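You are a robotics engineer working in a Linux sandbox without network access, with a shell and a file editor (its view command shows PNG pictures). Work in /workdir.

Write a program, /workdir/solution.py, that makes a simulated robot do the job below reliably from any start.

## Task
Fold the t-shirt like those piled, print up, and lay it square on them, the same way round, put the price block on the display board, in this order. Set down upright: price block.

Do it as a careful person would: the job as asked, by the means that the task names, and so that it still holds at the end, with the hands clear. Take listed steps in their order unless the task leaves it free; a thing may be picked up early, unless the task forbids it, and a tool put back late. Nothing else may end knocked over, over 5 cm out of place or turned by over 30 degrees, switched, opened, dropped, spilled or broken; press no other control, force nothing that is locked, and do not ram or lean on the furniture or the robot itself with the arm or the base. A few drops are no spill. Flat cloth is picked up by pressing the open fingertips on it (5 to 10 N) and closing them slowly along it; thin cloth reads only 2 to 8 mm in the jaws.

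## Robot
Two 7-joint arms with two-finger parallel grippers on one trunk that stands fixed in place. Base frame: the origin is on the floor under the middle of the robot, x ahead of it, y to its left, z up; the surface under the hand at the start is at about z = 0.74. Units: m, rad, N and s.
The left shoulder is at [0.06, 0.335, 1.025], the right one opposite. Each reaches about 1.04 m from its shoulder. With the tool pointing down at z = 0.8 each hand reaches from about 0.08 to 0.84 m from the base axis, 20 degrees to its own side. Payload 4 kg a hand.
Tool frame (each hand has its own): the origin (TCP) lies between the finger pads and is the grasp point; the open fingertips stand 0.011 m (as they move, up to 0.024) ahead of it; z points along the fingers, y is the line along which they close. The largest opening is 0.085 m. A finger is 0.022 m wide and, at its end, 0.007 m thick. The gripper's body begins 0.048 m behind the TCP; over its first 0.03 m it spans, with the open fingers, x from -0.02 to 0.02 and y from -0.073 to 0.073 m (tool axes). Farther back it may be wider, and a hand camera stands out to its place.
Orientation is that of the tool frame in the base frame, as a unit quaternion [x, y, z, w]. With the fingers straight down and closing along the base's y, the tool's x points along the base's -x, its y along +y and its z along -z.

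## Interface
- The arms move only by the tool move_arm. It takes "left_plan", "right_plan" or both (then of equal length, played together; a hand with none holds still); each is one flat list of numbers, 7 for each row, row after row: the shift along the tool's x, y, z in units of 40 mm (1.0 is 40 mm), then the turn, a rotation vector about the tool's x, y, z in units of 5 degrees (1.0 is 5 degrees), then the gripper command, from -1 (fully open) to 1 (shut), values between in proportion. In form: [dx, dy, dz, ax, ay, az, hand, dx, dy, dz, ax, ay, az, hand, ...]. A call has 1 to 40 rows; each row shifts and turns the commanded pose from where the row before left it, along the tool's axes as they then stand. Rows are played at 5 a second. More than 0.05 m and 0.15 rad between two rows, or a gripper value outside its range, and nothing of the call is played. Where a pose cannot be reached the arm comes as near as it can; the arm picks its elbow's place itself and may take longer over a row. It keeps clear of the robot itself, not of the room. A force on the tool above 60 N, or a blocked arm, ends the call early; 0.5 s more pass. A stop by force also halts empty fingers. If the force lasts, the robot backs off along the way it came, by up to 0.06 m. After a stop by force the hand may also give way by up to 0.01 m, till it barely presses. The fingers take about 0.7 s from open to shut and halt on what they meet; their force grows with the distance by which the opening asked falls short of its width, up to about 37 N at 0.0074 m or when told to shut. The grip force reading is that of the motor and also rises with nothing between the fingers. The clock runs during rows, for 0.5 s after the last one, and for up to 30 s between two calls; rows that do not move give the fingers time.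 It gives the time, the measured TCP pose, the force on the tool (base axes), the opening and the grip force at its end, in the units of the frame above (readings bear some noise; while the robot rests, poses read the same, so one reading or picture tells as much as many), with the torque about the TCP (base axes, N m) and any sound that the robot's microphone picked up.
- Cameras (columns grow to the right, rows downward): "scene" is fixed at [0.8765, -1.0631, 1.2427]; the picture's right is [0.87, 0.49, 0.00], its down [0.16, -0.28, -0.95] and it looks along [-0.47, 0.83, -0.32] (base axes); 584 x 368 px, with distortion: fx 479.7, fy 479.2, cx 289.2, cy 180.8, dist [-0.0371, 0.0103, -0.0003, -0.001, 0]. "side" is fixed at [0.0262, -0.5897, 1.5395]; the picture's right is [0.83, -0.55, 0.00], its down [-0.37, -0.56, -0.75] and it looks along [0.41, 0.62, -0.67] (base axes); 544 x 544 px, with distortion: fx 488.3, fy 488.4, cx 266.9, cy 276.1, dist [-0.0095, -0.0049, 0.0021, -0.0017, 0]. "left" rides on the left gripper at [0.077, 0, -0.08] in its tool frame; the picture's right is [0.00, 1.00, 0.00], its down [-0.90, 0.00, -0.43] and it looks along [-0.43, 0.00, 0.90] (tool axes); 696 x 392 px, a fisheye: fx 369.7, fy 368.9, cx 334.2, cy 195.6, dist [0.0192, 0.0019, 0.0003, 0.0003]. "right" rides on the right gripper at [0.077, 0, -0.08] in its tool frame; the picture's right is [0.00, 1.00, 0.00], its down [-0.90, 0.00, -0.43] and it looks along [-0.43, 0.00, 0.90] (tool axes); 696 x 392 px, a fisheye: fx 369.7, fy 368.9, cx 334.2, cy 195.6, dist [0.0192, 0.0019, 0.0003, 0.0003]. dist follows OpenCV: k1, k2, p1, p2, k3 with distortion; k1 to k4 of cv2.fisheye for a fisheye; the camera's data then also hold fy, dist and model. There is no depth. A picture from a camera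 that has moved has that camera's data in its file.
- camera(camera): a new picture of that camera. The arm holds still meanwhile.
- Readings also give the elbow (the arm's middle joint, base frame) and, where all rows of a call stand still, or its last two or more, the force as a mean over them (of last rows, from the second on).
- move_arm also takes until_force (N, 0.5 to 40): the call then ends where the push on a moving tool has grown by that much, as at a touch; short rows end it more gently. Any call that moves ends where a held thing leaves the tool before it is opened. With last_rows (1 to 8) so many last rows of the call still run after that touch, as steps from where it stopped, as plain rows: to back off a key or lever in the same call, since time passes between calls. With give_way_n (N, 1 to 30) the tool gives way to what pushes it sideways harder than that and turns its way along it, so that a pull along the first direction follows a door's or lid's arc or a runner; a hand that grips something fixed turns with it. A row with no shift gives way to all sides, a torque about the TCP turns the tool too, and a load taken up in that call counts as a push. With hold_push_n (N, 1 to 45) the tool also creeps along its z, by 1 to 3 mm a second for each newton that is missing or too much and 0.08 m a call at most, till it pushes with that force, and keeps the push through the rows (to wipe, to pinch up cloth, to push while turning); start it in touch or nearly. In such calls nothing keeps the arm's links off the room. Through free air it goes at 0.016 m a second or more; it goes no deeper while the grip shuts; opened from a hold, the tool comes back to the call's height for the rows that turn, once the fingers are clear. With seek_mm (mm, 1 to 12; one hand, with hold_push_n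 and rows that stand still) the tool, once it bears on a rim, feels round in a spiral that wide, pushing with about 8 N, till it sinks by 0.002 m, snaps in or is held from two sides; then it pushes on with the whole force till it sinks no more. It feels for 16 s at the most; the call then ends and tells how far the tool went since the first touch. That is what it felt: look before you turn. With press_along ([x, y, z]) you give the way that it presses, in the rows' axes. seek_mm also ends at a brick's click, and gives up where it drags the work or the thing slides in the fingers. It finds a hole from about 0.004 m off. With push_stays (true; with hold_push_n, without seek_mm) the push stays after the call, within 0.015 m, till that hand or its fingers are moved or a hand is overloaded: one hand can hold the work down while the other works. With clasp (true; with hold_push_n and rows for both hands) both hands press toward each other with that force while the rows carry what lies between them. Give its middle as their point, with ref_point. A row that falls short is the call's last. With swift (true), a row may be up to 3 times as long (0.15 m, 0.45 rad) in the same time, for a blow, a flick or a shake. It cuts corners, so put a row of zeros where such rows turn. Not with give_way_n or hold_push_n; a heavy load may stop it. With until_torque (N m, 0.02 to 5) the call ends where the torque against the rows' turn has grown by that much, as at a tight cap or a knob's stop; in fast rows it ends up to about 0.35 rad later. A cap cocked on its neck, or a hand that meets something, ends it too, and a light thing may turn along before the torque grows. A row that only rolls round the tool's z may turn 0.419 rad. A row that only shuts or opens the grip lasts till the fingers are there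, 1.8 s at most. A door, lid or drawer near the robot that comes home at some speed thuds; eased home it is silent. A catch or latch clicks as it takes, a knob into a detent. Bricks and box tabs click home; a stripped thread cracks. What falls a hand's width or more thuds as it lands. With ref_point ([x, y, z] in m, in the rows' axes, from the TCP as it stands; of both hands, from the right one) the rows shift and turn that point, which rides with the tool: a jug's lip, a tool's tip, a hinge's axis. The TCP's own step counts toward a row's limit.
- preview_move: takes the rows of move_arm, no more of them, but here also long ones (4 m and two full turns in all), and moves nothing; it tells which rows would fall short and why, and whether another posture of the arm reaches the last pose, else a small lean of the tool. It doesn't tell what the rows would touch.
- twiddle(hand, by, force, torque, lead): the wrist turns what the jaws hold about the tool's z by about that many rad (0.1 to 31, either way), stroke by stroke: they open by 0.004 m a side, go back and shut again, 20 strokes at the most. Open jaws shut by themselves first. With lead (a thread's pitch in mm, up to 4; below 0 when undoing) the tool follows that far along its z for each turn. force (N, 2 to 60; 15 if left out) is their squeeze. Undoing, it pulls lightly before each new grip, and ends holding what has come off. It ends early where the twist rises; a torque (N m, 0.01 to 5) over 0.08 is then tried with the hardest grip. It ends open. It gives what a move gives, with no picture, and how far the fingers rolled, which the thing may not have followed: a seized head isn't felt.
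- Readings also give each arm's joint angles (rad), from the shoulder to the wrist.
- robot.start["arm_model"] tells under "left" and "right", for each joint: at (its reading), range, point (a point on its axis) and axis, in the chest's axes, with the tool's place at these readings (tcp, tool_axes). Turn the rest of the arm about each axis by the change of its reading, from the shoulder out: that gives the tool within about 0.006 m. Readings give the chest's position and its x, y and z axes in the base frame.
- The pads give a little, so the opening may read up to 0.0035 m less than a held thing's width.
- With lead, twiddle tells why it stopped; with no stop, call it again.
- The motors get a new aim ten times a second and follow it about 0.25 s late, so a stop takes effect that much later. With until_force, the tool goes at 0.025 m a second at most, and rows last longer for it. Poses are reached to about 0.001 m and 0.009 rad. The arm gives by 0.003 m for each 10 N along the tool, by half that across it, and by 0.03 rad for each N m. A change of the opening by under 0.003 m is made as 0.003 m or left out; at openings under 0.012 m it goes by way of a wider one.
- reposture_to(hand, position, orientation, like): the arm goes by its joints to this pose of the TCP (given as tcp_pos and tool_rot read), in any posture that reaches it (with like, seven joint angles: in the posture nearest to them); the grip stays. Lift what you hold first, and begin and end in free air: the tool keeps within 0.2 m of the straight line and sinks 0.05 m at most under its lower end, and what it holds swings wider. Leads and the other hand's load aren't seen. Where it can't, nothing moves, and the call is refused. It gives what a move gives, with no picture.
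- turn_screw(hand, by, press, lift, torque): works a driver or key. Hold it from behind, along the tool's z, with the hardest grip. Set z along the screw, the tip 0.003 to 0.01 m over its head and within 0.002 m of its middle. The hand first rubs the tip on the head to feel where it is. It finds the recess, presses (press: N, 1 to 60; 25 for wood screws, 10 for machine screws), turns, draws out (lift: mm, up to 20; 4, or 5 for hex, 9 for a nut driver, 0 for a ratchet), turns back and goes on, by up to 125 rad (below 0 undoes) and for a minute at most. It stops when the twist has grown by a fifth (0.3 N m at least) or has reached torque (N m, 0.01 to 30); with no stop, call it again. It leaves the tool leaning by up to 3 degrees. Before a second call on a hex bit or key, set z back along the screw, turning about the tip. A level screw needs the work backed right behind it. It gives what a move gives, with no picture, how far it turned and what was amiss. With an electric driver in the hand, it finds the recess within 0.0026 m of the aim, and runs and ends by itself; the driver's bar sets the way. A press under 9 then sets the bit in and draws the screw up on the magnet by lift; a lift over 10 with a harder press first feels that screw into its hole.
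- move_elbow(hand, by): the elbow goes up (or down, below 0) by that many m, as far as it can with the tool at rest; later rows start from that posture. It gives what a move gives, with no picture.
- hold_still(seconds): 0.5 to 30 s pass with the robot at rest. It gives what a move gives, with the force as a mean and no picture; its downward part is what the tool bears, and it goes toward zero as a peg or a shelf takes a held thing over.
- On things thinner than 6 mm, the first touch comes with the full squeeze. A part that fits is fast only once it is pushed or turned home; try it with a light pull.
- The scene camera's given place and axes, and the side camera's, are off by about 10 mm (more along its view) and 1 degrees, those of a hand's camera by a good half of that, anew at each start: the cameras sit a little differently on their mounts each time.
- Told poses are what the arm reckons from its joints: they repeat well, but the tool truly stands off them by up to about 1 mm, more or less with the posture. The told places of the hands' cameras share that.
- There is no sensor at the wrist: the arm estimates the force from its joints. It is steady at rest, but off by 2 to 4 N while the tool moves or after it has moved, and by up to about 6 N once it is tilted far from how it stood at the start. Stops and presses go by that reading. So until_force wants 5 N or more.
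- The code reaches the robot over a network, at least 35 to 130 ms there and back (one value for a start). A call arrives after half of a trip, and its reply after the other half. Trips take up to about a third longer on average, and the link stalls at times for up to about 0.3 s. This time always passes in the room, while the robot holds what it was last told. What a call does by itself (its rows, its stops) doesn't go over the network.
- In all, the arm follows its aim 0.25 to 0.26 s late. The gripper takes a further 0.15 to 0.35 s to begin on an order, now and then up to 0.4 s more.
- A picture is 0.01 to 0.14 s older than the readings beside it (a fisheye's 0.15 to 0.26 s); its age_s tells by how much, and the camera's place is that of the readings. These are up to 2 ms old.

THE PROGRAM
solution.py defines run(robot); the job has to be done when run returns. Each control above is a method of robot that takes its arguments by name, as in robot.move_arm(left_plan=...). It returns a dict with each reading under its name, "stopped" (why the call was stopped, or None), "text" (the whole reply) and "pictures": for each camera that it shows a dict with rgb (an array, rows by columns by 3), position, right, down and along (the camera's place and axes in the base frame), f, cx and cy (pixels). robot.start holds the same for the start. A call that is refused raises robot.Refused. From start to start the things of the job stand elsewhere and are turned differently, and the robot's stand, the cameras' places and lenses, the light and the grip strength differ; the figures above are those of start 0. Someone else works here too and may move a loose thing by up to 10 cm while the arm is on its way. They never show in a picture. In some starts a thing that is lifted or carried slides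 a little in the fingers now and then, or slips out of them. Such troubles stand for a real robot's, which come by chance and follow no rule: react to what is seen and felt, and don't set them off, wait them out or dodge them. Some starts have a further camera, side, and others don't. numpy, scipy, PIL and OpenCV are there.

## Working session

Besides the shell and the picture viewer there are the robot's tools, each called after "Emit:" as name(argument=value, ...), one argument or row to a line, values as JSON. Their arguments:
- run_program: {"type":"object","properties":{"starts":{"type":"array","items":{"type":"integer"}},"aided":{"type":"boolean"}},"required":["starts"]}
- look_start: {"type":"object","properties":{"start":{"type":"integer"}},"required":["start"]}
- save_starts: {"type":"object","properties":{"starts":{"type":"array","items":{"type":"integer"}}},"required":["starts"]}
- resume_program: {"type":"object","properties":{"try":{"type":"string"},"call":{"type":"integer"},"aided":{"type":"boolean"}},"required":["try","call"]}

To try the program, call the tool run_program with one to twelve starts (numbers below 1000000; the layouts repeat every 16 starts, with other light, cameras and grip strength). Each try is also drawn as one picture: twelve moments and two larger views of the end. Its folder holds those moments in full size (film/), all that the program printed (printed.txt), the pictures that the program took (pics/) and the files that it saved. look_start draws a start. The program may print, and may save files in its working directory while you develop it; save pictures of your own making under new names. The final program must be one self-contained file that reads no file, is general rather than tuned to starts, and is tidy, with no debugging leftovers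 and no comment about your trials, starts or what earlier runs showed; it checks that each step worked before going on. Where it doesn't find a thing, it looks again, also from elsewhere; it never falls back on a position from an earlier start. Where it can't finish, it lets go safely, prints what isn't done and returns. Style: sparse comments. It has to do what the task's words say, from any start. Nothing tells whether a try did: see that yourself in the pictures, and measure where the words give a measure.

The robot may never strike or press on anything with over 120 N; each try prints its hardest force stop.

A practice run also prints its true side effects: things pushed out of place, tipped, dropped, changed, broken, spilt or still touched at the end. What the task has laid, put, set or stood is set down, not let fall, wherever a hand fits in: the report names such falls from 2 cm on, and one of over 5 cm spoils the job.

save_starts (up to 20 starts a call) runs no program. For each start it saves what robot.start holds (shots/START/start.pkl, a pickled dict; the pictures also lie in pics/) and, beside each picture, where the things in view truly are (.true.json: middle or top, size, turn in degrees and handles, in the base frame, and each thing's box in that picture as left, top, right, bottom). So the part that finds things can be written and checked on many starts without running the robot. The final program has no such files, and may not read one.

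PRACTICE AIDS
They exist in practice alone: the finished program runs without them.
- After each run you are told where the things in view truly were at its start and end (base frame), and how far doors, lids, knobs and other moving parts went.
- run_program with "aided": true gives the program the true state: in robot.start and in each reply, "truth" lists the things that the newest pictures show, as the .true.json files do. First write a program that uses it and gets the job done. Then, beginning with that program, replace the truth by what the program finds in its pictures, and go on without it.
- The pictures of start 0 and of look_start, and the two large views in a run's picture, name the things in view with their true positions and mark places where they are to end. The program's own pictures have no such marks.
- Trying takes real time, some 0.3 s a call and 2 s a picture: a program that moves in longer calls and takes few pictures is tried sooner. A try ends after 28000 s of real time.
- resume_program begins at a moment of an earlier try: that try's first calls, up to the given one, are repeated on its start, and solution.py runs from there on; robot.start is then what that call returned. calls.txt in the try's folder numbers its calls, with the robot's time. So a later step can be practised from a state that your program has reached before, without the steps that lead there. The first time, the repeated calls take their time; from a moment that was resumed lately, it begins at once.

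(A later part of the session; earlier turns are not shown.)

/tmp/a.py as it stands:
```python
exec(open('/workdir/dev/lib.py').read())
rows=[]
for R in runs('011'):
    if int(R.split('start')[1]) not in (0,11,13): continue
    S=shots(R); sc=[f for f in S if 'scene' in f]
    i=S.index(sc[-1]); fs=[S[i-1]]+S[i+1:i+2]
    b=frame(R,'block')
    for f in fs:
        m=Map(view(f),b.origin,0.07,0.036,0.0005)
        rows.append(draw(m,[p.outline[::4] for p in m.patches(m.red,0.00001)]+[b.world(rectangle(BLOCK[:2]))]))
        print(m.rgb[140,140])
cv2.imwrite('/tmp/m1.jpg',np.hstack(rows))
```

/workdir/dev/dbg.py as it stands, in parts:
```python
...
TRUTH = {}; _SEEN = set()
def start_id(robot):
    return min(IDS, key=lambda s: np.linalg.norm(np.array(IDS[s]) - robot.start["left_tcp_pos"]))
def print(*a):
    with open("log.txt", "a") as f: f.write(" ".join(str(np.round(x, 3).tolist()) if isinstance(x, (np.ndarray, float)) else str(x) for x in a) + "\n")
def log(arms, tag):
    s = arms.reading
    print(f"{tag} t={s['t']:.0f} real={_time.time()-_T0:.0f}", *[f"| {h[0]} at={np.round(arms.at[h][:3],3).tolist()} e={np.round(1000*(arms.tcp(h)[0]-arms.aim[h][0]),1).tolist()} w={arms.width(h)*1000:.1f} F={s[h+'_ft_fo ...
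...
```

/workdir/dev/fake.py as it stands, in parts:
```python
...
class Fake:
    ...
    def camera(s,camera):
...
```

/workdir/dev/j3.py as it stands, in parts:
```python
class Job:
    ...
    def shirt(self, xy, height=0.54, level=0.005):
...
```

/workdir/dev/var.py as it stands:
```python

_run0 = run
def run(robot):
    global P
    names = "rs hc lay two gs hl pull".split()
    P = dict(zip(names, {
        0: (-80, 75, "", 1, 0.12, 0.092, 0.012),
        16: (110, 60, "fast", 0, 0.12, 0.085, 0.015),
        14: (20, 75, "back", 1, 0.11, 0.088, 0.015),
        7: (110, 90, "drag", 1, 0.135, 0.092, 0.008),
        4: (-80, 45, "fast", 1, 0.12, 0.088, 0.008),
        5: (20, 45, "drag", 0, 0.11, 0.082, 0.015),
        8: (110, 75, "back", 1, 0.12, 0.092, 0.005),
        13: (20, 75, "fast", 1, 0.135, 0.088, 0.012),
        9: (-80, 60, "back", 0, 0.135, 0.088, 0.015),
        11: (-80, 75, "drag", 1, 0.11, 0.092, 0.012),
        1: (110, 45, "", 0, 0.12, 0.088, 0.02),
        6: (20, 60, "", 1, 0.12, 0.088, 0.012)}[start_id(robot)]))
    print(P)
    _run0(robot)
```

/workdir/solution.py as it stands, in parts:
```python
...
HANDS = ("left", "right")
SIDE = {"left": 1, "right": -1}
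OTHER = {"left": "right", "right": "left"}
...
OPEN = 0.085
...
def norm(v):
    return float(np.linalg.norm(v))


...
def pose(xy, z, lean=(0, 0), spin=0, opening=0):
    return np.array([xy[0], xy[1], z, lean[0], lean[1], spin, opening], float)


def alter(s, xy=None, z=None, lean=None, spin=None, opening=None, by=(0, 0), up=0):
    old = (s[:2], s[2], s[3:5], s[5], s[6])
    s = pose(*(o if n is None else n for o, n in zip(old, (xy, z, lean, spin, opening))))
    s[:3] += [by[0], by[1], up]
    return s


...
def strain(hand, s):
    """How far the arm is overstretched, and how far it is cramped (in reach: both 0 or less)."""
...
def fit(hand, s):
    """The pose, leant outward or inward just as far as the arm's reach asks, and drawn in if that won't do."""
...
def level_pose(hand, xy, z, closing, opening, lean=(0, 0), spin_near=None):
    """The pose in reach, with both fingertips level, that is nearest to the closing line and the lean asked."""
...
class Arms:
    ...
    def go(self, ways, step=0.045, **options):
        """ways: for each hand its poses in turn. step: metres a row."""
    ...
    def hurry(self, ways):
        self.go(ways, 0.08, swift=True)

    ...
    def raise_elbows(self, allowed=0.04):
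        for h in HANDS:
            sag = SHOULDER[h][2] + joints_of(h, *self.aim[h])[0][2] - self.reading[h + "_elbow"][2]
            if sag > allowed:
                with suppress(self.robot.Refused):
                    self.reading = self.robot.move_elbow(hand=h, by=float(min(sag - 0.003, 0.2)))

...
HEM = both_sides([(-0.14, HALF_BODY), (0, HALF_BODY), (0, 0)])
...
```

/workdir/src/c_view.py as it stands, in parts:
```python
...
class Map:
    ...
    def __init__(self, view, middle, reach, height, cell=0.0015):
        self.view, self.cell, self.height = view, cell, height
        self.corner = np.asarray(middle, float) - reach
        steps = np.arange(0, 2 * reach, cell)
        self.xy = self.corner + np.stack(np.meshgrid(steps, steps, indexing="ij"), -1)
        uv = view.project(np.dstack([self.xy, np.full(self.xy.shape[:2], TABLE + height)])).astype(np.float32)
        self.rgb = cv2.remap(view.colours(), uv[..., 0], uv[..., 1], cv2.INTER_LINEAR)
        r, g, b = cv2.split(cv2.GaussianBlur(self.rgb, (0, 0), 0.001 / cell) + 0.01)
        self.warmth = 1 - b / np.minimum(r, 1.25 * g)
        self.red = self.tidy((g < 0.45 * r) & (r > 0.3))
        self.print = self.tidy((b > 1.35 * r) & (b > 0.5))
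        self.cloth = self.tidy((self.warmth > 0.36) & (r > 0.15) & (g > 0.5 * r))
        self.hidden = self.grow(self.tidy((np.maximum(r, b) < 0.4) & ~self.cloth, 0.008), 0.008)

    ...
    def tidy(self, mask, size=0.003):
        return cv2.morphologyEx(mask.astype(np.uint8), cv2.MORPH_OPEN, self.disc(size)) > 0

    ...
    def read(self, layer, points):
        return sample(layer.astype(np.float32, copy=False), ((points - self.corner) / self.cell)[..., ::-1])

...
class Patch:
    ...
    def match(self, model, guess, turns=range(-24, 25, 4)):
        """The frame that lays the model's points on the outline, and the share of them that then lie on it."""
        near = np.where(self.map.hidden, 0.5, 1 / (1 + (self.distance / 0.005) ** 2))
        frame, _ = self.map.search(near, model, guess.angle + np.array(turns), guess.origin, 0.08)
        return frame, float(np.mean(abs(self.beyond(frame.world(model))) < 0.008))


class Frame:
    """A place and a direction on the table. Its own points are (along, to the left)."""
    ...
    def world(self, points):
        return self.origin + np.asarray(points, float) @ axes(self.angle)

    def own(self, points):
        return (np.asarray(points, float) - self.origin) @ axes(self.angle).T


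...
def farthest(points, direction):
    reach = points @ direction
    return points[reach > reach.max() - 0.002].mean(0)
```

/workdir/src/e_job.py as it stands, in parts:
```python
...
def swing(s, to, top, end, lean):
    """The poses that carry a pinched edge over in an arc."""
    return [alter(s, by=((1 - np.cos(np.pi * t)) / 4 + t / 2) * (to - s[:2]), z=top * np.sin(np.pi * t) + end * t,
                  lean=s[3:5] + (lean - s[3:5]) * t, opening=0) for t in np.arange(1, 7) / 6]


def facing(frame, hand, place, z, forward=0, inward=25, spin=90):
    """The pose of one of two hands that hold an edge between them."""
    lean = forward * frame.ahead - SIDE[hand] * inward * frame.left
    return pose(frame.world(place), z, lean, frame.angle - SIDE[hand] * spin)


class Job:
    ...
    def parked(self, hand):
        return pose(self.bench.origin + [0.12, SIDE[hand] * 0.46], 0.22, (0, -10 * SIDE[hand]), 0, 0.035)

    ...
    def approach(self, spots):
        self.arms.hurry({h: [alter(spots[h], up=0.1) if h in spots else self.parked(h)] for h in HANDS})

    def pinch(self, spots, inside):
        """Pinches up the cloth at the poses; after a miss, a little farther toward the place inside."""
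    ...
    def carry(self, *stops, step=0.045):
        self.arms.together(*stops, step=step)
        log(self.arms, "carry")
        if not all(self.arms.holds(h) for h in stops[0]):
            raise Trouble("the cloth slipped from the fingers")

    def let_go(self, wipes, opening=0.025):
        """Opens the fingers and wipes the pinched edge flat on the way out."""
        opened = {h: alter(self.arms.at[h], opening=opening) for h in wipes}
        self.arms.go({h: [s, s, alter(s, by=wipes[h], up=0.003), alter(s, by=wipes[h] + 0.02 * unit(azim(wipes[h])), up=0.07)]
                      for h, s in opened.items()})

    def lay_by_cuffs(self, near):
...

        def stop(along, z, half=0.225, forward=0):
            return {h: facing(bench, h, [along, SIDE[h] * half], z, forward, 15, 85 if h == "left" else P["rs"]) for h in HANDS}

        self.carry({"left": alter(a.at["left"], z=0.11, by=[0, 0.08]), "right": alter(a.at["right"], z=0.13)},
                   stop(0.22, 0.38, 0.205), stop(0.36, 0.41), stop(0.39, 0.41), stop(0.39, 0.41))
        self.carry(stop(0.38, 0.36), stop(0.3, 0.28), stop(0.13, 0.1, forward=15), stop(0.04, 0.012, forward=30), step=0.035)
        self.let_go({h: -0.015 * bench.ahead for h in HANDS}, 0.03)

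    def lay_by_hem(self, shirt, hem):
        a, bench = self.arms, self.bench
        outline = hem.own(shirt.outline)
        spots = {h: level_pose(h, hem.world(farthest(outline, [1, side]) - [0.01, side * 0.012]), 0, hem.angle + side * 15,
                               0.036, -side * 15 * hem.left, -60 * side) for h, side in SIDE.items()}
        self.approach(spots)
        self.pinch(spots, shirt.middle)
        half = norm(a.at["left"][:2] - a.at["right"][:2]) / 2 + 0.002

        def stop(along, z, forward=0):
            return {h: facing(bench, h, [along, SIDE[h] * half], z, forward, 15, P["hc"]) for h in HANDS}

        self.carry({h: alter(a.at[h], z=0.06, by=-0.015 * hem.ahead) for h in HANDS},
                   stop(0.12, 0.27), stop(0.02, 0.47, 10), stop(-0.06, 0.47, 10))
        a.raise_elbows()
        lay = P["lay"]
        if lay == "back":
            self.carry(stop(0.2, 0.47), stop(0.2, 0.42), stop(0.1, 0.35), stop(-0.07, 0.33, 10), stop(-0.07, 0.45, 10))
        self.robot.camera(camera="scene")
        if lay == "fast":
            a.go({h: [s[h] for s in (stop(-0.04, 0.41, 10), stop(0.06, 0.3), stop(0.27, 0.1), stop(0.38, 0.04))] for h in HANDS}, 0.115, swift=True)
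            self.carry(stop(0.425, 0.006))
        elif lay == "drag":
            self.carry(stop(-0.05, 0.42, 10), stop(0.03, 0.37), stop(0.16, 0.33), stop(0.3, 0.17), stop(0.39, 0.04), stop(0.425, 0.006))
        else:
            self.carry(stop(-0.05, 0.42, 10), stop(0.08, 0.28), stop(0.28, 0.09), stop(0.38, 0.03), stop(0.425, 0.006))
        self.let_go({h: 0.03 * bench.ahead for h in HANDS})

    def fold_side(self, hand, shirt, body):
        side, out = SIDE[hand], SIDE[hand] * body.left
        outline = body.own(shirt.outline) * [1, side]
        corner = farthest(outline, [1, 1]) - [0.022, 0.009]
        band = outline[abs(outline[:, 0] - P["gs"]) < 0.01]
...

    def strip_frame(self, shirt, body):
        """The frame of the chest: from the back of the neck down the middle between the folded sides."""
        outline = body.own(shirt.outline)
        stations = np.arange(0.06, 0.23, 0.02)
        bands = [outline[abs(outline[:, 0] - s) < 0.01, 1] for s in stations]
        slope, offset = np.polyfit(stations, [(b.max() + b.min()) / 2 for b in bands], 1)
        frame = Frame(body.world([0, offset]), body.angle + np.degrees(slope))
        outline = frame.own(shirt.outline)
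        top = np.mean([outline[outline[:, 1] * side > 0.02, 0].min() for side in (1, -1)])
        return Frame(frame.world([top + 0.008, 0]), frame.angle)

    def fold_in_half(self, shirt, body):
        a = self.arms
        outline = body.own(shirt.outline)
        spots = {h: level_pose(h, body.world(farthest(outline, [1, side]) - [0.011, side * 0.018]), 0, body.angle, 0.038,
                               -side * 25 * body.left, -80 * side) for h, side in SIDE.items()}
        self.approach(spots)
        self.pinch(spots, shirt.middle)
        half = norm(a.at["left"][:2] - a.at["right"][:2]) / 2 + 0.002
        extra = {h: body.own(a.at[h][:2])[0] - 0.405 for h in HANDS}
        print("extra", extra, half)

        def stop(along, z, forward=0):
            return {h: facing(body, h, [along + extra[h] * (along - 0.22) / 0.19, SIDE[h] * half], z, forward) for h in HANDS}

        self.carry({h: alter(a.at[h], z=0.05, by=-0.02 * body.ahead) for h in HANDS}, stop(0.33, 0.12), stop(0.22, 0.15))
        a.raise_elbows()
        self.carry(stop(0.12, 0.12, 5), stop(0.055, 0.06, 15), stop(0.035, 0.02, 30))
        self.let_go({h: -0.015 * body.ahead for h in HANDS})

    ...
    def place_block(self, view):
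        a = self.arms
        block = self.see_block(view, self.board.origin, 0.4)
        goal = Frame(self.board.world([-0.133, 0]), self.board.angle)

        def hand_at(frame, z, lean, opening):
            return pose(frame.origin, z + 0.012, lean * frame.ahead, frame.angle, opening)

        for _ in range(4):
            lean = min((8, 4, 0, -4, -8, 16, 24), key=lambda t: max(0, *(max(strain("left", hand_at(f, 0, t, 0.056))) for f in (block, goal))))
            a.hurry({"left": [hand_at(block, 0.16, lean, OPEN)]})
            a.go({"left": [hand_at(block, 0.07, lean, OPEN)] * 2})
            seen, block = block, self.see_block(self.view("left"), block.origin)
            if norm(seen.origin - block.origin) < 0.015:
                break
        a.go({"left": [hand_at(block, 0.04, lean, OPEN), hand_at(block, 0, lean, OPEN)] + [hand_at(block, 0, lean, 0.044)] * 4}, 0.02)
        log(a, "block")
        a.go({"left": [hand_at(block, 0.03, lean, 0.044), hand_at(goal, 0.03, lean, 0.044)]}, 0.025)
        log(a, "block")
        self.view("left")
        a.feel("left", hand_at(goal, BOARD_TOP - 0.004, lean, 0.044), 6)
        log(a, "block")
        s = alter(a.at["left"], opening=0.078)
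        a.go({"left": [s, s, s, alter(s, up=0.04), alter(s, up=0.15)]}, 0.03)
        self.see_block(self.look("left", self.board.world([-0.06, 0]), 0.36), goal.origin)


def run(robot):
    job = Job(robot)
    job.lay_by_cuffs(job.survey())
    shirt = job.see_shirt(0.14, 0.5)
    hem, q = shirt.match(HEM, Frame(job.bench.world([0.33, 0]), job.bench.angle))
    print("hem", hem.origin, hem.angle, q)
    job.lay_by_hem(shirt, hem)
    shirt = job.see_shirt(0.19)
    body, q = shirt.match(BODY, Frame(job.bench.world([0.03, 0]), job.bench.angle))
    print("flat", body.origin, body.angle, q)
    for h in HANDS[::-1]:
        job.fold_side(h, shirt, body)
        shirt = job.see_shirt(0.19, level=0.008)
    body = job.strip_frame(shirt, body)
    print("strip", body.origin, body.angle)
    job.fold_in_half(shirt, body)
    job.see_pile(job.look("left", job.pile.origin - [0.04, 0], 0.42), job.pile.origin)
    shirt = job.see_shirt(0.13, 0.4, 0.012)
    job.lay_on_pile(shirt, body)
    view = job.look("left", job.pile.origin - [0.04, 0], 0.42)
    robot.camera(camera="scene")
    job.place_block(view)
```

View /tmp/m1.jpg

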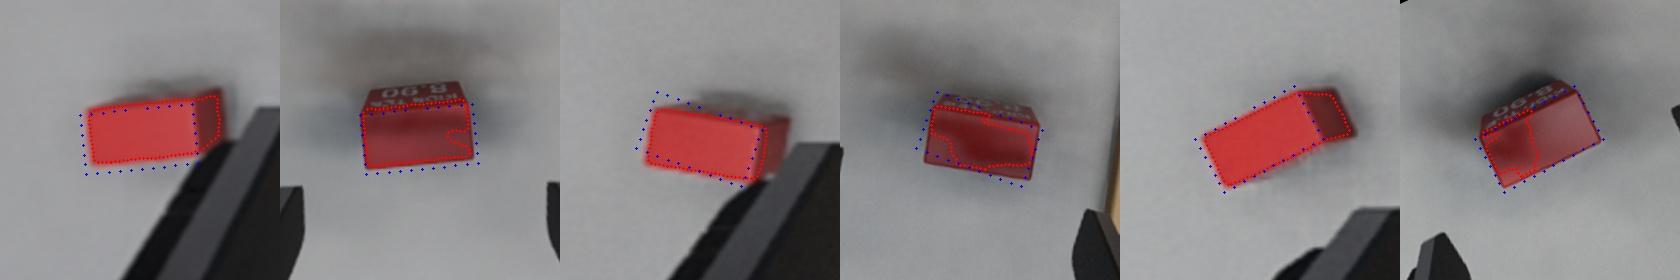

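```bash
cd /workdir && cp src/e_job.py dev/e_job_011.py && python3 - <<'E'
import re
p='/workdir/src/c_view.py'; s=open(p).read()
s=s.replace("self.red = self.tidy((g < 0.45 * r) & (r > 0.3))","self.red = np.minimum(r - g, r - 2 * g + b) > 0.06 + 0.16 * r")
open(p,'w').write(s)
p='/workdir/src/e_job.py'; s=open(p).read()
a=s.index("        def stop(along, z, half=0.225"); b=s.index("    def strip_frame")
s=s[:a]+'''        def stop(along, z, half=0.225, forward=0):
            return {h: facing(bench, h, [along, SIDE[h] * half], z, forward, 15, 85 if h == "left" else P["rs"]) for h in HANDS}

        up = {"left": alter(a.at["left"], z=0.11, by=[0, 0.08]), "right": alter(a.at["right"], z=0.13)}
        if P["away"]:
            self.carry(up, stop(0.12, 0.38, 0.205), stop(0.0, 0.41, forward=10), stop(-0.03, 0.41, forward=10), stop(-0.03, 0.41, forward=10))
            a.raise_elbows()
            self.carry(stop(-0.02, 0.36, forward=10), stop(0.06, 0.28), stop(0.24, 0.1), stop(0.34, 0.012), step=0.035)
            self.let_go({h: 0.015 * bench.ahead for h in HANDS}, 0.03)
            return
        self.carry(up, stop(0.22, 0.38, 0.205), stop(0.36, 0.41), stop(0.39, 0.41), stop(0.39, 0.41))
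        self.carry(stop(0.38, 0.36), stop(0.3, 0.28), stop(0.13, 0.1, forward=15), stop(0.04, 0.012, forward=30), step=0.035)
        self.let_go({h: -0.015 * bench.ahead for h in HANDS}, 0.03)

    def lay_by_hem(self, shirt, hem):
        a, bench = self.arms, self.bench
        outline = hem.own(shirt.outline)
        e = -1 if P["away"] else 1
        spots = {h: level_pose(h, hem.world(farthest(outline, [e, side]) - [e * 0.01, side * 0.012]), 0, hem.angle + e * side * 15,
                               0.036, -side * 15 * hem.left, -75 * side) for h, side in SIDE.items()}
        self.approach(spots)
        self.pinch(spots, shirt.middle)
        half = norm(a.at["left"][:2] - a.at["right"][:2]) / 2 + 0.002

        def stop(along, z, forward=0):
            return {h: facing(bench, h, [along, SIDE[h] * half], z, forward, 15, 75) for h in HANDS}

        self.carry({h: alter(a.at[h], z=0.06, by=-0.015 * e * hem.ahead) for h in HANDS},
                   stop(0.12, 0.27), stop(0.14 if P["away"] else 0.02, 0.47, 10), stop(-0.06, 0.47, 10))
        a.raise_elbows()
        self.robot.camera(camera="scene")
        self.carry(stop(-0.05, 0.42, 10), stop(0.08, 0.28), stop(0.28, 0.09), stop(0.38, 0.03), stop(0.425, 0.006))
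        self.let_go({h: 0.03 * bench.ahead for h in HANDS})

    def side_moves(self, hand, helper, shirt, body, along=False):
        side, out = SIDE[hand], SIDE[hand] * body.left
        outline = body.own(shirt.outline) * [1, side]
        corner = farthest(outline, [1, 1]) - [0.022, 0.009]
        band = outline[abs(outline[:, 0] - 0.12) < 0.01]
        cuff = np.array([0.12, band[:, 1].max() - 0.013])
        print("cuff", cuff, corner)
        moves = []
        for h, spot, closing, line, pull, end in ((hand, corner, 90, 0.092, 0.004, 0.008), (helper, cuff, 75, 0.097, -0.008, 0.014)):
            s = level_pose(h, body.world(spot * [1, side]), 0, body.angle + side * closing, 0.032, spin_near=0)
            if along and h != hand:
                s = level_pose(h, body.world(spot * [1, side]), 0, body.angle - side * 10, 0.04, 35 * out, 80 * side)
            r = spot[1] - line
            moves.append((h, s, swing(s, s[:2] - 2 * r * out + pull * body.ahead, P["arc"] * r, end, 35 * out)))
        return moves

    def fold_side(self, hand, shirt, body):
        a, side, out = self.arms, SIDE[hand], SIDE[hand] * body.left
        helper = OTHER[hand]
        if P["sides"] == "pin" or max(strain(helper, fit(helper, pose(body.world([0.12, side * 0.23]), 0)))) > 0.001:
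            pin = facing(body, helper, [0.1, -side * 0.04], 0.002 if hand == "right" else 0.008, inward=30)
            for i, (h, s, way) in enumerate(self.side_moves(hand, hand, shirt, body)):
                self.approach({h: s, helper: pin})
                if i:
                    a.go({helper: [alter(pin, up=0.02), pin]})
                self.pinch({h: s}, shirt.middle)
                neck(self, body, "pinched")
                self.carry(*({h: w} for w in way[:3]))
                neck(self, body, "top")
                a.hurry({helper: [alter(pin, up=0.1), self.parked(helper)]})
                self.carry(*({h: w} for w in way[3:]))
                neck(self, body, "down")
                self.let_go({h: -0.02 * out})
            return
        group = self.side_moves(hand, helper, shirt, body, P["sides"] == "along")
        spots = {h: s for h, s, _ in group}
        self.approach(spots)
        neck(self, body, "before")
        self.pinch(spots, shirt.middle)
        neck(self, body, "pinched")
        for k in (0, 2, 4):
            self.carry(*({h: way[i] for h, _, way in group} for i in (k, k + 1)))
            neck(self, body, k + 2)
        self.let_go({h: -0.02 * out for h in spots})
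        neck(self, body, "free")

    def fold_sides(self, shirt, body):
        a = self.arms
        moves = {h: self.side_moves(h, h, shirt, body) for h in HANDS}
        for i in (0, 1):
            spots = {h: moves[h][i][1] for h in HANDS}
            self.approach(spots)
            self.pinch(spots, shirt.middle)
            neck(self, body, "pinched")
            self.carry(*({"right": w} for w in moves["right"][i][2][:2]))
            self.carry(*({"right": alter(w, lean=spots["right"][3:5]), "left": alter(moves["left"][i][2][0], lean=spots["left"][3:5] - 15 * body.left)} for w in moves["right"][i][2][2:]))
            neck(self, body, "right")
            self.let_go({"right": 0.015 * body.left})
            a.hurry({"right": [alter(spots["right"], z=0.12)]})
            self.carry(*({"left": w} for w in moves["left"][i][2][1:]))
            neck(self, body, "left")
            self.let_go({"left": -0.02 * body.left})

'''+s[b:]
s=s.replace("stop(0.055, 0.06, 15), stop(0.035, 0.02, 30))","stop(0.068, 0.06, 15), stop(0.048, 0.02, 30))")
s=s.replace("[hand_at(block, 0.03, lean, 0.044), hand_at(goal, 0.03, lean, 0.044)]}, 0.025)","[hand_at(block, 0.12, lean, 0.044), hand_at(goal, 0.12, lean, 0.044), hand_at(goal, 0.025, lean, 0.044)]}, 0.025)")
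s=s.replace('''        log(a, "block")
        s = alter(a.at["left"], opening=0.078)''','''        log(a, "block")
        self.robot.camera(camera="scene")
        s = alter(a.at["left"], opening=0.078)''')
s=s.replace('''    hem, q = shirt.match(HEM, Frame(job.bench.world([0.33, 0]), job.bench.angle))''','''    hem, q = shirt.match(HEM * [-1 if P["away"] else 1, 1], Frame(job.bench.world([0.04 if P["away"] else 0.33, 0]), job.bench.angle))''')
s=s.replace('''    for h in HANDS[::-1]:
        job.fold_side(h, shirt, body)
''','''    for h in HANDS[::-1]:
        if P["sides"] != "sym":
            job.fold_side(h, shirt, body)
        elif h == "left":
            job.fold_sides(shirt, body)
''')
open(p,'w').write(s)
open('/workdir/dev/var.py','w').write('''
def neck(job, body, tag):
    job.robot.camera(camera="scene")
    t = TRUTH["yellow t-shirt"]
    print("neck", tag, body.own(t["neck"][:2]), body.own(np.array(t["own_corners"])[:, :2]))
_run0 = run
def run(robot):
    global P
    names = "rs away sides arc".split()
    P = dict(zip(names, {
        0: (-80, 1, "along", 0.8),
        16: (110, 1, "sym", 0.8),
        14: (110, 1, "along", 0.8),
        7: (110, 1, "across", 0.6),
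        4: (-80, 1, "pin", 0.8),
        5: (20, 1, "pin", 0.8),
        8: (110, 1, "along", 0.6),
        13: (20, 1, "sym", 0.8),
        9: (-80, 1, "across", 0.8),
        11: (-80, 0, "along", 0.7),
        1: (110, 0, "pin", 0.7),
        6: (20, 1, "along", 0.7)}[start_id(robot)]))
    print(P)
    _run0(robot)
''')
E
cat src/*.py dev/var.py dev/dbg.py > solution.py; python3 /tmp/a.py >/dev/null; cat dev/fake.py; python3 dev/fake.py 0 16 14 4 6 7 2>&1 | grep -E "Error|Trouble|^\{|line" | cut -c1-150
```

```text
# dry run: a kinematic stand-in that replays a synthetic flat shirt
import sys,pickle,os,numpy as np,cv2,glob,json
from scipy.spatial.transform import Rotation as Rot
os.makedirs('/tmp/fake',exist_ok=True); os.chdir('/tmp/fake')
G={}; exec(open('/workdir/solution.py').read(),G)
class Fake:
    class Refused(Exception): pass
    def __init__(s,k):
        s.start=pickle.load(open(f'/workdir/shots/{k}/start.pkl','rb')); s.r=dict(s.start); s.r.update(text='',stopped=None); s.n=0
        T={}
        for f in glob.glob(f'/workdir/shots/{k}/pics/*.true.json'):
            for t in json.load(open(f))['things']:
                if 'centre' in t: T[t['name']]=t
        s.T=T; s.start['truth']=list(T.values())
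    def move_arm(s,swift=False,**kw):
        for h in('left','right'):
            if h+'_plan' not in kw: continue
            p=np.array(s.r[h+'_tcp_pos']);R=Rot.from_quat(s.r[h+'_tool_rot']); rows=np.reshape(kw[h+'_plan'],(-1,7)); k=3 if swift else 1
            for r in rows:
                assert np.linalg.norm(r[:3])*0.04<=0.05*k and np.radians(np.linalg.norm(r[3:6])*5)<=0.15*k,r
                p=p+R.apply(r[:3]*0.04);R=R*Rot.from_rotvec(r[3:6]*5,degrees=True)
            s.r=dict(s.r); s.r[h+'_tcp_pos']=list(p);s.r[h+'_tool_rot']=list(R.as_quat());s.r[h+'_gripper_width']=max(0.003,(1-r[6])*0.0425)
        s.r['t']+=len(rows)*0.2+0.6
        return s.r
    def move_elbow(s,**k): return s.r
    def camera(s,camera):
        if camera not in('left','right'): return {'pictures':{}}
        p=dict(s.start['pictures'][camera]);R=Rot.from_quat(s.r[camera+'_tool_rot']).as_matrix()
        p.update(position=s.r[camera+'_tcp_pos']+R@[0.077,0,-0.08],right=R@[0,1,0],down=R@[-0.9028,0,-0.4301],along=R@[-0.4301,0,0.9028])
        im=np.full((392,696,3),140,np.uint8); v=G['View'](p); B=s.T['display board']; F=G['Frame'](B['centre'][:2],B['yaw']+90)
        def poly(P,z,c):
            P=np.concatenate([np.linspace(a,b,20) for a,b in zip(P,np.roll(P,-1,0))]); cv2.fillPoly(im,[v.project(np.c_[P,np.full(len(P),z)]).astype(np.int32)],c)
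        sq=np.array([[1,1],[1,-1],[-1,-1],[-1,1]])
        poly(F.world(sq*[0.17,0.115]),0.752,(190,150,115)); poly(F.world(sq*[0.115,0.095]+[0.034,0]),0.79,(170,135,55)); poly(F.world(sq*0.03),0.79,(80,110,200))
        n=F.world(sq*[0.17,0.115]).min(0); H=np.array([[0,0.06],[0.085,0.24],[0.165,0.2],[0.145,0.158],[0.42,0.158]])
        s.n+=camera=='right'
        if s.n==1: poly(G['Frame'](s.T['yellow t-shirt']['centre'][:2],-10).world(sq*0.088),0.745,(170,135,55))
        else: poly(np.concatenate([H,H[::-1]*[1,-1]])+[max(n[0],0.36),n[1]-0.28],0.745,(170,135,55))
        K=s.T['price block']; poly(G['Frame'](K['centre'][:2],K['yaw']).world(sq*[0.028,0.015]),0.776,(190,40,40))
        p['rgb']=im; return {'pictures':{camera:p}}
for k in sys.argv[1:]:
    if os.path.exists('log.txt'): os.remove('log.txt')
    G['run'](Fake(int(k))); print(k,open('log.txt').read())
  File "<string>", line 868, in run
  File "<string>", line 833, in run
  File "<string>", line 809, in run
  File "<string>", line 782, in place_block
  File "<string>", line 749, in see_block
IndexError: list index out of range
  File "<string>", line 868, in run
  File "<string>", line 833, in run
  File "<string>", line 809, in run
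  File "<string>", line 782, in place_block
  File "<string>", line 749, in see_block
IndexError: list index out of range
  File "<string>", line 868, in run
  File "<string>", line 833, in run
  File "<string>", line 809, in run
  File "<string>", line 782, in place_block
  File "<string>", line 749, in see_block
IndexError: list index out of range
  File "<string>", line 868, in run
  File "<string>", line 833, in run
  File "<string>", line 787, in run
  File "<string>", line 536, in survey
  File "<string>", line 498, in view
  File "<string>", line 854, in call
  File "/workdir/dev/fake.py", line 30, in camera
KeyError: 'display board'
  File "<string>", line 868, in run
  File "<string>", line 833, in run
  File "<string>", line 809, in run
  File "<string>", line 782, in place_block
  File "<string>", line 749, in see_block
IndexError: list index out of range
```

View /tmp/m1.jpg

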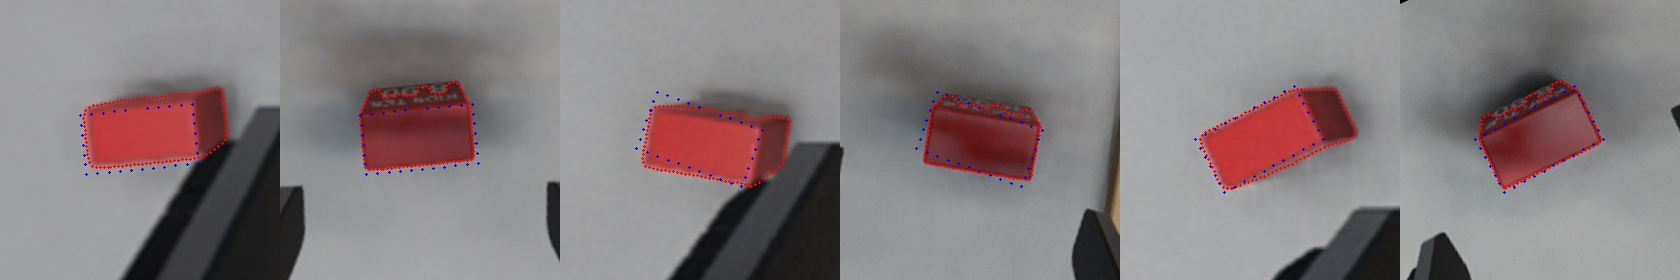

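```bash
cd /workdir && python3 - <<'E'
p='/workdir/src/e_job.py'; s=open(p).read()
s=s.replace('''            a.hurry({"left": [hand_at(block, 0.16, lean, OPEN)]})
            a.go({"left": [hand_at(block, 0.07, lean, OPEN)] * 2})
''','''            a.go({"left": [alter(hand_at(block, 0.13, lean, OPEN), by=(0.002 * lean - 0.077) * block.ahead)] * 2})
''')
s=s.replace('''[hand_at(block, 0.04, lean, OPEN), hand_at(block, 0, lean, OPEN)]''','''[hand_at(block, 0.05, lean, OPEN), hand_at(block, 0, lean, OPEN)]''')
open(p,'w').write(s)
E
cat src/*.py dev/var.py dev/dbg.py > solution.py; python3 dev/fake.py 0 | tail -8 | cut -c1-150
```

```text
  File "<string>", line 867, in run
  File "<string>", line 832, in run
  File "<string>", line 808, in run
  File "<string>", line 781, in place_block
  File "<string>", line 749, in see_block
IndexError: list index out of range
```

Emit:
run_program(
  starts=[0,16,14,7,4,5,8,13,9,11,1,6],
  aided=true,
)

```text
start 0: the program ran to its end; ended at 166 s after 89 calls; force stops 0; side effects: none; picture: runs/012_start0/film.png
truly, at the start (base frame, m): yellow t-shirt middle [0.53, -0.367, 0.772], its own corners (two of the hem, then the upper outer ends) [[0.456, -0.396, 0.741], [0.523, -0.366, 0.741], [0.608, -0.445, 0.741], [0.454, -0.311, 0.741]], the middle of its top edge [0.617, -0.363, 0.745], 20% lying open; price block middle [0.403, 0.467, 0.758], turned -84.0 degrees; display board top [0.376, 0.209, 0.752], turned -74.0 degrees; folded yellow t-shirt middle [0.534, 0.253, 0.783], turned -73.0 degrees; folded yellow t-shirt middle [0.536, 0.256, 0.762], turned -74.0 degrees; display board middle [0.501, 0.245, 0.746], turned -74.0 degrees
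truly, at the end (base frame, m): yellow t-shirt middle [0.524, 0.255, 0.81], its own corners (two of the hem, then the upper outer ends) [[0.565, 0.308, 0.795], [0.578, 0.241, 0.799], [0.582, 0.28, 0.802], [0.578, 0.273, 0.794]], the middle of its top edge [0.667, 0.249, 0.788], 27% lying open; price block middle [0.377, 0.206, 0.77], turned -74.0 degrees; display board top [0.376, 0.209, 0.752], turned -74.0 degrees; folded yellow t-shirt middle [0.534, 0.252, 0.783], turned -73.0 degrees; display board middle [0.501, 0.245, 0.746], turned -74.0 degrees; folded yellow t-shirt middle [0.535, 0.256, 0.762], turned -74.0 degrees

start 16: the program ran to its end; ended at 181 s after 85 calls; force stops 0; side effects: none; picture: runs/012_start16/film.png
truly, at the start (base frame, m): yellow t-shirt middle [0.53, -0.367, 0.772], its own corners (two of the hem, then the upper outer ends) [[0.456, -0.396, 0.741], [0.523, -0.366, 0.741], [0.608, -0.445, 0.741], [0.454, -0.311, 0.741]], the middle of its top edge [0.617, -0.363, 0.745], 20% lying open; price block middle [0.403, 0.467, 0.758], turned -84.0 degrees; display board top [0.376, 0.209, 0.752], turned -74.0 degrees; folded yellow t-shirt middle [0.534, 0.253, 0.783], turned -73.0 degrees; folded yellow t-shirt middle [0.536, 0.256, 0.762], turned -74.0 degrees; display board middle [0.501, 0.245, 0.746], turned -74.0 degrees
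truly, at the end (base frame, m): yellow t-shirt middle [0.498, 0.248, 0.809], its own corners (two of the hem, then the upper outer ends) [[0.568, 0.281, 0.801], [0.541, 0.184, 0.805], [0.545, 0.263, 0.808], [0.518, 0.213, 0.806]], the middle of its top edge [0.62, 0.304, 0.795], 30% lying open; price block middle [0.371, 0.207, 0.77], turned -74.0 degrees; display board top [0.376, 0.209, 0.752], turned -74.0 degrees; folded yellow t-shirt middle [0.534, 0.252, 0.783], turned -73.0 degrees; display board middle [0.501, 0.245, 0.746], turned -74.0 degrees; folded yellow t-shirt middle [0.536, 0.256, 0.762], turned -74.0 degrees

start 14: the program ran to its end; ended at 166 s after 87 calls; force stops 0; side effects: none; picture: runs/012_start14/film.png
truly, at the start (base frame, m): yellow t-shirt middle [0.518, 0.024, 0.772], its own corners (two of the hem, then the upper outer ends) [[0.447, -0.013, 0.741], [0.51, 0.024, 0.741], [0.603, -0.046, 0.741], [0.436, 0.071, 0.741]], the middle of its top edge [0.604, 0.037, 0.745], 20% lying open; price block middle [0.414, 0.911, 0.758], turned -81.0 degrees; display board top [0.381, 0.712, 0.752], turned -105.0 degrees; folded yellow t-shirt middle [0.539, 0.667, 0.783], turned -105.0 degrees; folded yellow t-shirt middle [0.542, 0.669, 0.762], turned -106.0 degrees; display board middle [0.507, 0.678, 0.746], turned -105.0 degrees
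truly, at the end (base frame, m): yellow t-shirt middle [0.528, 0.671, 0.81], its own corners (two of the hem, then the upper outer ends) [[0.638, 0.691, 0.798], [0.603, 0.611, 0.798], [0.583, 0.665, 0.812], [0.543, 0.648, 0.802]], the middle of its top edge [0.641, 0.635, 0.798], 24% lying open; price block middle [0.379, 0.712, 0.77], turned -106.0 degrees; display board top [0.381, 0.712, 0.752], turned -105.0 degrees; folded yellow t-shirt middle [0.538, 0.667, 0.783], turned -105.0 degrees; display board middle [0.507, 0.678, 0.746], turned -105.0 degrees; folded yellow t-shirt middle [0.542, 0.669, 0.762], turned -106.0 degrees

start 7: the program ran to its end; ended at 183 s after 86 calls; force stops 0; side effects: none; picture: runs/012_start7/film.png
truly, at the start (base frame, m): yellow t-shirt middle [0.389, -0.446, 0.772], its own corners (two of the hem, then the upper outer ends) [[0.313, -0.467, 0.741], [0.382, -0.444, 0.741], [0.458, -0.532, 0.741], [0.32, -0.382, 0.741]], the middle of its top edge [0.476, -0.451, 0.745], 21% lying open; price block middle [0.358, 0.454, 0.758], turned -83.0 degrees; display board top [0.311, 0.197, 0.752], turned -93.0 degrees; folded yellow t-shirt middle [0.474, 0.187, 0.783], turned -92.0 degrees; folded yellow t-shirt middle [0.477, 0.19, 0.762], turned -94.0 degrees; display board middle [0.441, 0.191, 0.746], turned -93.0 degrees
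truly, at the end (base frame, m): yellow t-shirt middle [0.449, 0.191, 0.81], its own corners (two of the hem, then the upper outer ends) [[0.543, 0.252, 0.796], [0.544, 0.158, 0.804], [0.487, 0.172, 0.82], [0.472, 0.124, 0.806]], the middle of its top edge [0.572, 0.19, 0.795], 25% lying open; price block middle [0.358, 0.454, 0.758], turned -83.0 degrees; display board top [0.311, 0.197, 0.752], turned -93.0 degrees; display board middle [0.441, 0.191, 0.746], turned -93.0 degrees; folded yellow t-shirt middle [0.474, 0.187, 0.783], turned -92.0 degrees; folded yellow t-shirt middle [0.477, 0.19, 0.762], turned -94.0 degrees

start 4: the program ran to its end; ended at 207 s after 101 calls; force stops 0; side effects: none; picture: runs/012_start4/film.png
truly, at the start (base frame, m): yellow t-shirt middle [0.443, -0.579, 0.772], its own corners (two of the hem, then the upper outer ends) [[0.364, -0.569, 0.741], [0.437, -0.575, 0.741], [0.473, -0.685, 0.741], [0.403, -0.493, 0.741]], the middle of its top edge [0.521, -0.617, 0.745], 21% lying open; price block middle [0.411, 0.31, 0.758], turned -92.0 degrees; display board top [0.377, 0.084, 0.752], turned -88.0 degrees; folded yellow t-shirt middle [0.54, 0.087, 0.783], turned -88.0 degrees; display board middle [0.507, 0.088, 0.746], turned -88.0 degrees; folded yellow t-shirt middle [0.543, 0.09, 0.762], turned -89.0 degrees
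truly, at the end (base frame, m): yellow t-shirt middle [0.521, 0.094, 0.807], its own corners (two of the hem, then the upper outer ends) [[0.608, 0.209, 0.777], [0.622, 0.029, 0.795], [0.553, 0.114, 0.807], [0.517, 0.062, 0.818]], the middle of its top edge [0.638, 0.053, 0.796], 29% lying open; price block middle [0.375, 0.085, 0.77], turned -89.0 degrees; display board top [0.377, 0.084, 0.752], turned -88.0 degrees; folded yellow t-shirt middle [0.54, 0.087, 0.783], turned -88.0 degrees; display board middle [0.507, 0.088, 0.746], turned -88.0 degrees; folded yellow t-shirt middle [0.543, 0.09, 0.762], turned -89.0 degrees

start 5: the program ran to its end; ended at 209 s after 99 calls; force stops 0; side effects: none; picture: runs/012_start5/film.png
truly, at the start (base frame, m): yellow t-shirt middle [0.505, -0.268, 0.772], its own corners (two of the hem, then the upper outer ends) [[0.426, -0.275, 0.741], [0.498, -0.265, 0.741], [0.557, -0.365, 0.741], [0.448, -0.193, 0.741]], the middle of its top edge [0.589, -0.289, 0.745], 21% lying open; price block middle [0.472, 0.503, 0.758], turned -101.0 degrees; display board top [0.426, 0.291, 0.752], turned -88.0 degrees; folded yellow t-shirt middle [0.589, 0.295, 0.783], turned -87.0 degrees; folded yellow t-shirt middle [0.592, 0.299, 0.762], turned -88.0 degrees; display board middle [0.556, 0.296, 0.746], turned -88.0 degrees
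truly, at the end (base frame, m): yellow t-shirt middle [0.566, 0.3, 0.807], its own corners (two of the hem, then the upper outer ends) [[0.646, 0.343, 0.802], [0.645, 0.236, 0.797], [0.604, 0.325, 0.815], [0.593, 0.278, 0.799]], the middle of its top edge [0.693, 0.319, 0.795], 30% lying open; price block middle [0.415, 0.46, 0.758], turned -103.0 degrees; display board top [0.426, 0.291, 0.752], turned -88.0 degrees; folded yellow t-shirt middle [0.589, 0.295, 0.783], turned -87.0 degrees; display board middle [0.556, 0.296, 0.746], turned -88.0 degrees; folded yellow t-shirt middle [0.592, 0.299, 0.762], turned -88.0 degrees

start 8: the program ran to its end; ended at 173 s after 88 calls; force stops 0; side effects: none; picture: runs/012_start8/film.png
truly, at the start (base frame, m): yellow t-shirt middle [0.563, -0.428, 0.772], its own corners (two of the hem, then the upper outer ends) [[0.484, -0.43, 0.741], [0.557, -0.425, 0.741], [0.609, -0.529, 0.741], [0.511, -0.35, 0.741]], the middle of its top edge [0.647, -0.454, 0.745], 20% lying open; price block middle [0.456, 0.411, 0.758], turned -96.0 degrees; display board top [0.423, 0.177, 0.752], turned -83.0 degrees; folded yellow t-shirt middle [0.585, 0.196, 0.783], turned -82.0 degrees; display board middle [0.552, 0.194, 0.746], turned -83.0 degrees; folded yellow t-shirt middle [0.587, 0.2, 0.762], turned -83.0 degrees
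truly, at the end (base frame, m): yellow t-shirt middle [0.57, 0.195, 0.81], its own corners (two of the hem, then the upper outer ends) [[0.646, 0.257, 0.803], [0.643, 0.163, 0.811], [0.629, 0.208, 0.81], [0.619, 0.187, 0.798]], the middle of its top edge [0.696, 0.214, 0.795], 26% lying open; price block middle [0.419, 0.175, 0.77], turned -83.0 degrees; display board top [0.423, 0.177, 0.752], turned -83.0 degrees; folded yellow t-shirt middle [0.585, 0.196, 0.783], turned -82.0 degrees; display board middle [0.552, 0.194, 0.746], turned -83.0 degrees; folded yellow t-shirt middle [0.587, 0.2, 0.762], turned -83.0 degrees

start 13: the program ran to its end; ended at 168 s after 82 calls; force stops 0; side effects: none; picture: runs/012_start13/film.png
truly, at the start (base frame, m): yellow t-shirt middle [0.645, -0.473, 0.772], its own corners (two of the hem, then the upper outer ends) [[0.57, -0.448, 0.741], [0.64, -0.467, 0.741], [0.655, -0.583, 0.741], [0.623, -0.381, 0.741]], the middle of its top edge [0.715, -0.525, 0.745], 20% lying open; price block middle [0.534, 0.4, 0.758], turned -64.0 degrees; display board top [0.452, 0.15, 0.752], turned -85.0 degrees; folded yellow t-shirt middle [0.615, 0.161, 0.783], turned -84.0 degrees; folded yellow t-shirt middle [0.618, 0.165, 0.762], turned -86.0 degrees; display board middle [0.582, 0.161, 0.746], turned -85.0 degrees
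truly, at the end (base frame, m): yellow t-shirt middle [0.6, 0.158, 0.805], its own corners (two of the hem, then the upper outer ends) [[0.649, 0.268, 0.771], [0.658, 0.095, 0.795], [0.657, 0.15, 0.801], [0.654, 0.182, 0.798]], the middle of its top edge [0.74, 0.175, 0.789], 35% lying open; price block middle [0.449, 0.15, 0.77], turned -85.0 degrees; display board top [0.452, 0.15, 0.752], turned -85.0 degrees; folded yellow t-shirt middle [0.615, 0.161, 0.783], turned -84.0 degrees; display board middle [0.582, 0.161, 0.746], turned -85.0 degrees; folded yellow t-shirt middle [0.618, 0.165, 0.762], turned -86.0 degrees

start 9: the program ran to its end; ended at 102 s after 52 calls; force stops 0; side effects: none; picture: runs/012_start9/film.png
truly, at the start (base frame, m): yellow t-shirt middle [0.601, -0.461, 0.772], its own corners (two of the hem, then the upper outer ends) [[0.522, -0.471, 0.741], [0.594, -0.458, 0.741], [0.656, -0.556, 0.741], [0.541, -0.388, 0.741]], the middle of its top edge [0.686, -0.479, 0.745], 20% lying open; price block middle [0.585, 0.46, 0.758], turned -72.0 degrees; display board top [0.532, 0.229, 0.752], turned -103.0 degrees; folded yellow t-shirt middle [0.691, 0.191, 0.783], turned -102.0 degrees; display board middle [0.659, 0.2, 0.746], turned -103.0 degrees; folded yellow t-shirt middle [0.694, 0.193, 0.762], turned -103.0 degrees
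truly, at the end (base frame, m): yellow t-shirt middle [0.7, -0.232, 0.746], its own corners (two of the hem, then the upper outer ends) [[0.886, -0.071, 0.749], [0.925, -0.25, 0.757], [0.617, -0.234, 0.758], [0.542, -0.052, 0.748]], the middle of its top edge [0.512, -0.314, 0.742], 73% lying open; price block middle [0.585, 0.46, 0.758], turned -72.0 degrees; display board top [0.532, 0.229, 0.752], turned -103.0 degrees; folded yellow t-shirt middle [0.691, 0.191, 0.783], turned -102.0 degrees; folded yellow t-shirt middle [0.694, 0.193, 0.762], turned -103.0 degrees; display board middle [0.659, 0.2, 0.746], turned -103.0 degrees

start 11: the program ran to its end; ended at 166 s after 88 calls; force stops 0; side effects: none; picture: runs/012_start11/film.png
truly, at the start (base frame, m): yellow t-shirt middle [0.592, -0.377, 0.772], its own corners (two of the hem, then the upper outer ends) [[0.514, -0.394, 0.741], [0.584, -0.375, 0.741], [0.655, -0.467, 0.741], [0.526, -0.31, 0.741]], the middle of its top edge [0.678, -0.387, 0.745], 21% lying open; price block middle [0.478, 0.461, 0.758], turned -99.0 degrees; display board top [0.424, 0.271, 0.752], turned -99.0 degrees; folded yellow t-shirt middle [0.585, 0.242, 0.783], turned -99.0 degrees; folded yellow t-shirt middle [0.589, 0.245, 0.762], turned -100.0 degrees; display board middle [0.553, 0.25, 0.746], turned -99.0 degrees
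truly, at the end (base frame, m): yellow t-shirt middle [0.574, 0.235, 0.814], its own corners (two of the hem, then the upper outer ends) [[0.669, 0.274, 0.798], [0.631, 0.22, 0.795], [0.591, 0.247, 0.822], [0.59, 0.212, 0.819]], the middle of its top edge [0.691, 0.191, 0.794], 23% lying open; price block middle [0.422, 0.273, 0.77], turned -100.0 degrees; display board top [0.424, 0.271, 0.752], turned -99.0 degrees; folded yellow t-shirt middle [0.585, 0.242, 0.783], turned -99.0 degrees; display board middle [0.553, 0.25, 0.746], turned -99.0 degrees; folded yellow t-shirt middle [0.589, 0.245, 0.762], turned -100.0 degrees

start 1: the program ran to its end; ended at 195 s after 100 calls; force stops 0; side effects: none; picture: runs/012_start1/film.png
truly, at the start (base frame, m): yellow t-shirt middle [0.639, -0.446, 0.772], its own corners (two of the hem, then the upper outer ends) [[0.561, -0.434, 0.741], [0.633, -0.441, 0.741], [0.666, -0.553, 0.741], [0.602, -0.359, 0.741]], the middle of its top edge [0.716, -0.487, 0.745], 21% lying open; price block middle [0.585, 0.312, 0.758], turned -87.0 degrees; display board top [0.515, 0.114, 0.752], turned -88.0 degrees; folded yellow t-shirt middle [0.679, 0.118, 0.783], turned -87.0 degrees; display board middle [0.645, 0.119, 0.746], turned -88.0 degrees; folded yellow t-shirt middle [0.681, 0.121, 0.762], turned -89.0 degrees
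truly, at the end (base frame, m): yellow t-shirt middle [0.667, 0.117, 0.806], its own corners (two of the hem, then the upper outer ends) [[0.752, 0.24, 0.77], [0.771, 0.058, 0.804], [0.678, 0.138, 0.817], [0.681, 0.137, 0.801]], the middle of its top edge [0.783, 0.105, 0.795], 30% lying open; price block middle [0.513, 0.111, 0.77], turned -88.0 degrees; display board top [0.515, 0.114, 0.752], turned -88.0 degrees; folded yellow t-shirt middle [0.678, 0.118, 0.783], turned -87.0 degrees; display board middle [0.645, 0.119, 0.746], turned -88.0 degrees; folded yellow t-shirt middle [0.681, 0.121, 0.762], turned -89.0 degrees

start 6: the program ran to its end; ended at 84 s after 44 calls; force stops 0; side effects: none; picture: runs/012_start6/film.png
truly, at the start (base frame, m): yellow t-shirt middle [0.707, -0.388, 0.772], its own corners (two of the hem, then the upper outer ends) [[0.63, -0.367, 0.741], [0.701, -0.383, 0.741], [0.722, -0.497, 0.741], [0.679, -0.298, 0.741]], the middle of its top edge [0.779, -0.436, 0.745], 20% lying open; price block middle [0.599, 0.504, 0.758], turned -114.0 degrees; display board top [0.57, 0.258, 0.752], turned -95.0 degrees
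truly, at the end (base frame, m): yellow t-shirt middle [0.748, -0.134, 0.747], its own corners (two of the hem, then the upper outer ends) [[0.955, -0.019, 0.756], [0.97, -0.159, 0.757], [0.653, -0.157, 0.749], [0.625, 0.031, 0.748]], the middle of its top edge [0.555, -0.201, 0.742], 65% lying open; price block middle [0.599, 0.504, 0.758], turned -114.0 degrees; display board top [0.57, 0.258, 0.752], turned -95.0 degrees; folded yellow t-shirt middle [0.732, 0.241, 0.783], turned -95.0 degrees; folded yellow t-shirt middle [0.735, 0.243, 0.762], turned -96.0 degrees; display board middle [0.699, 0.246, 0.746], turned -95.0 degrees
```

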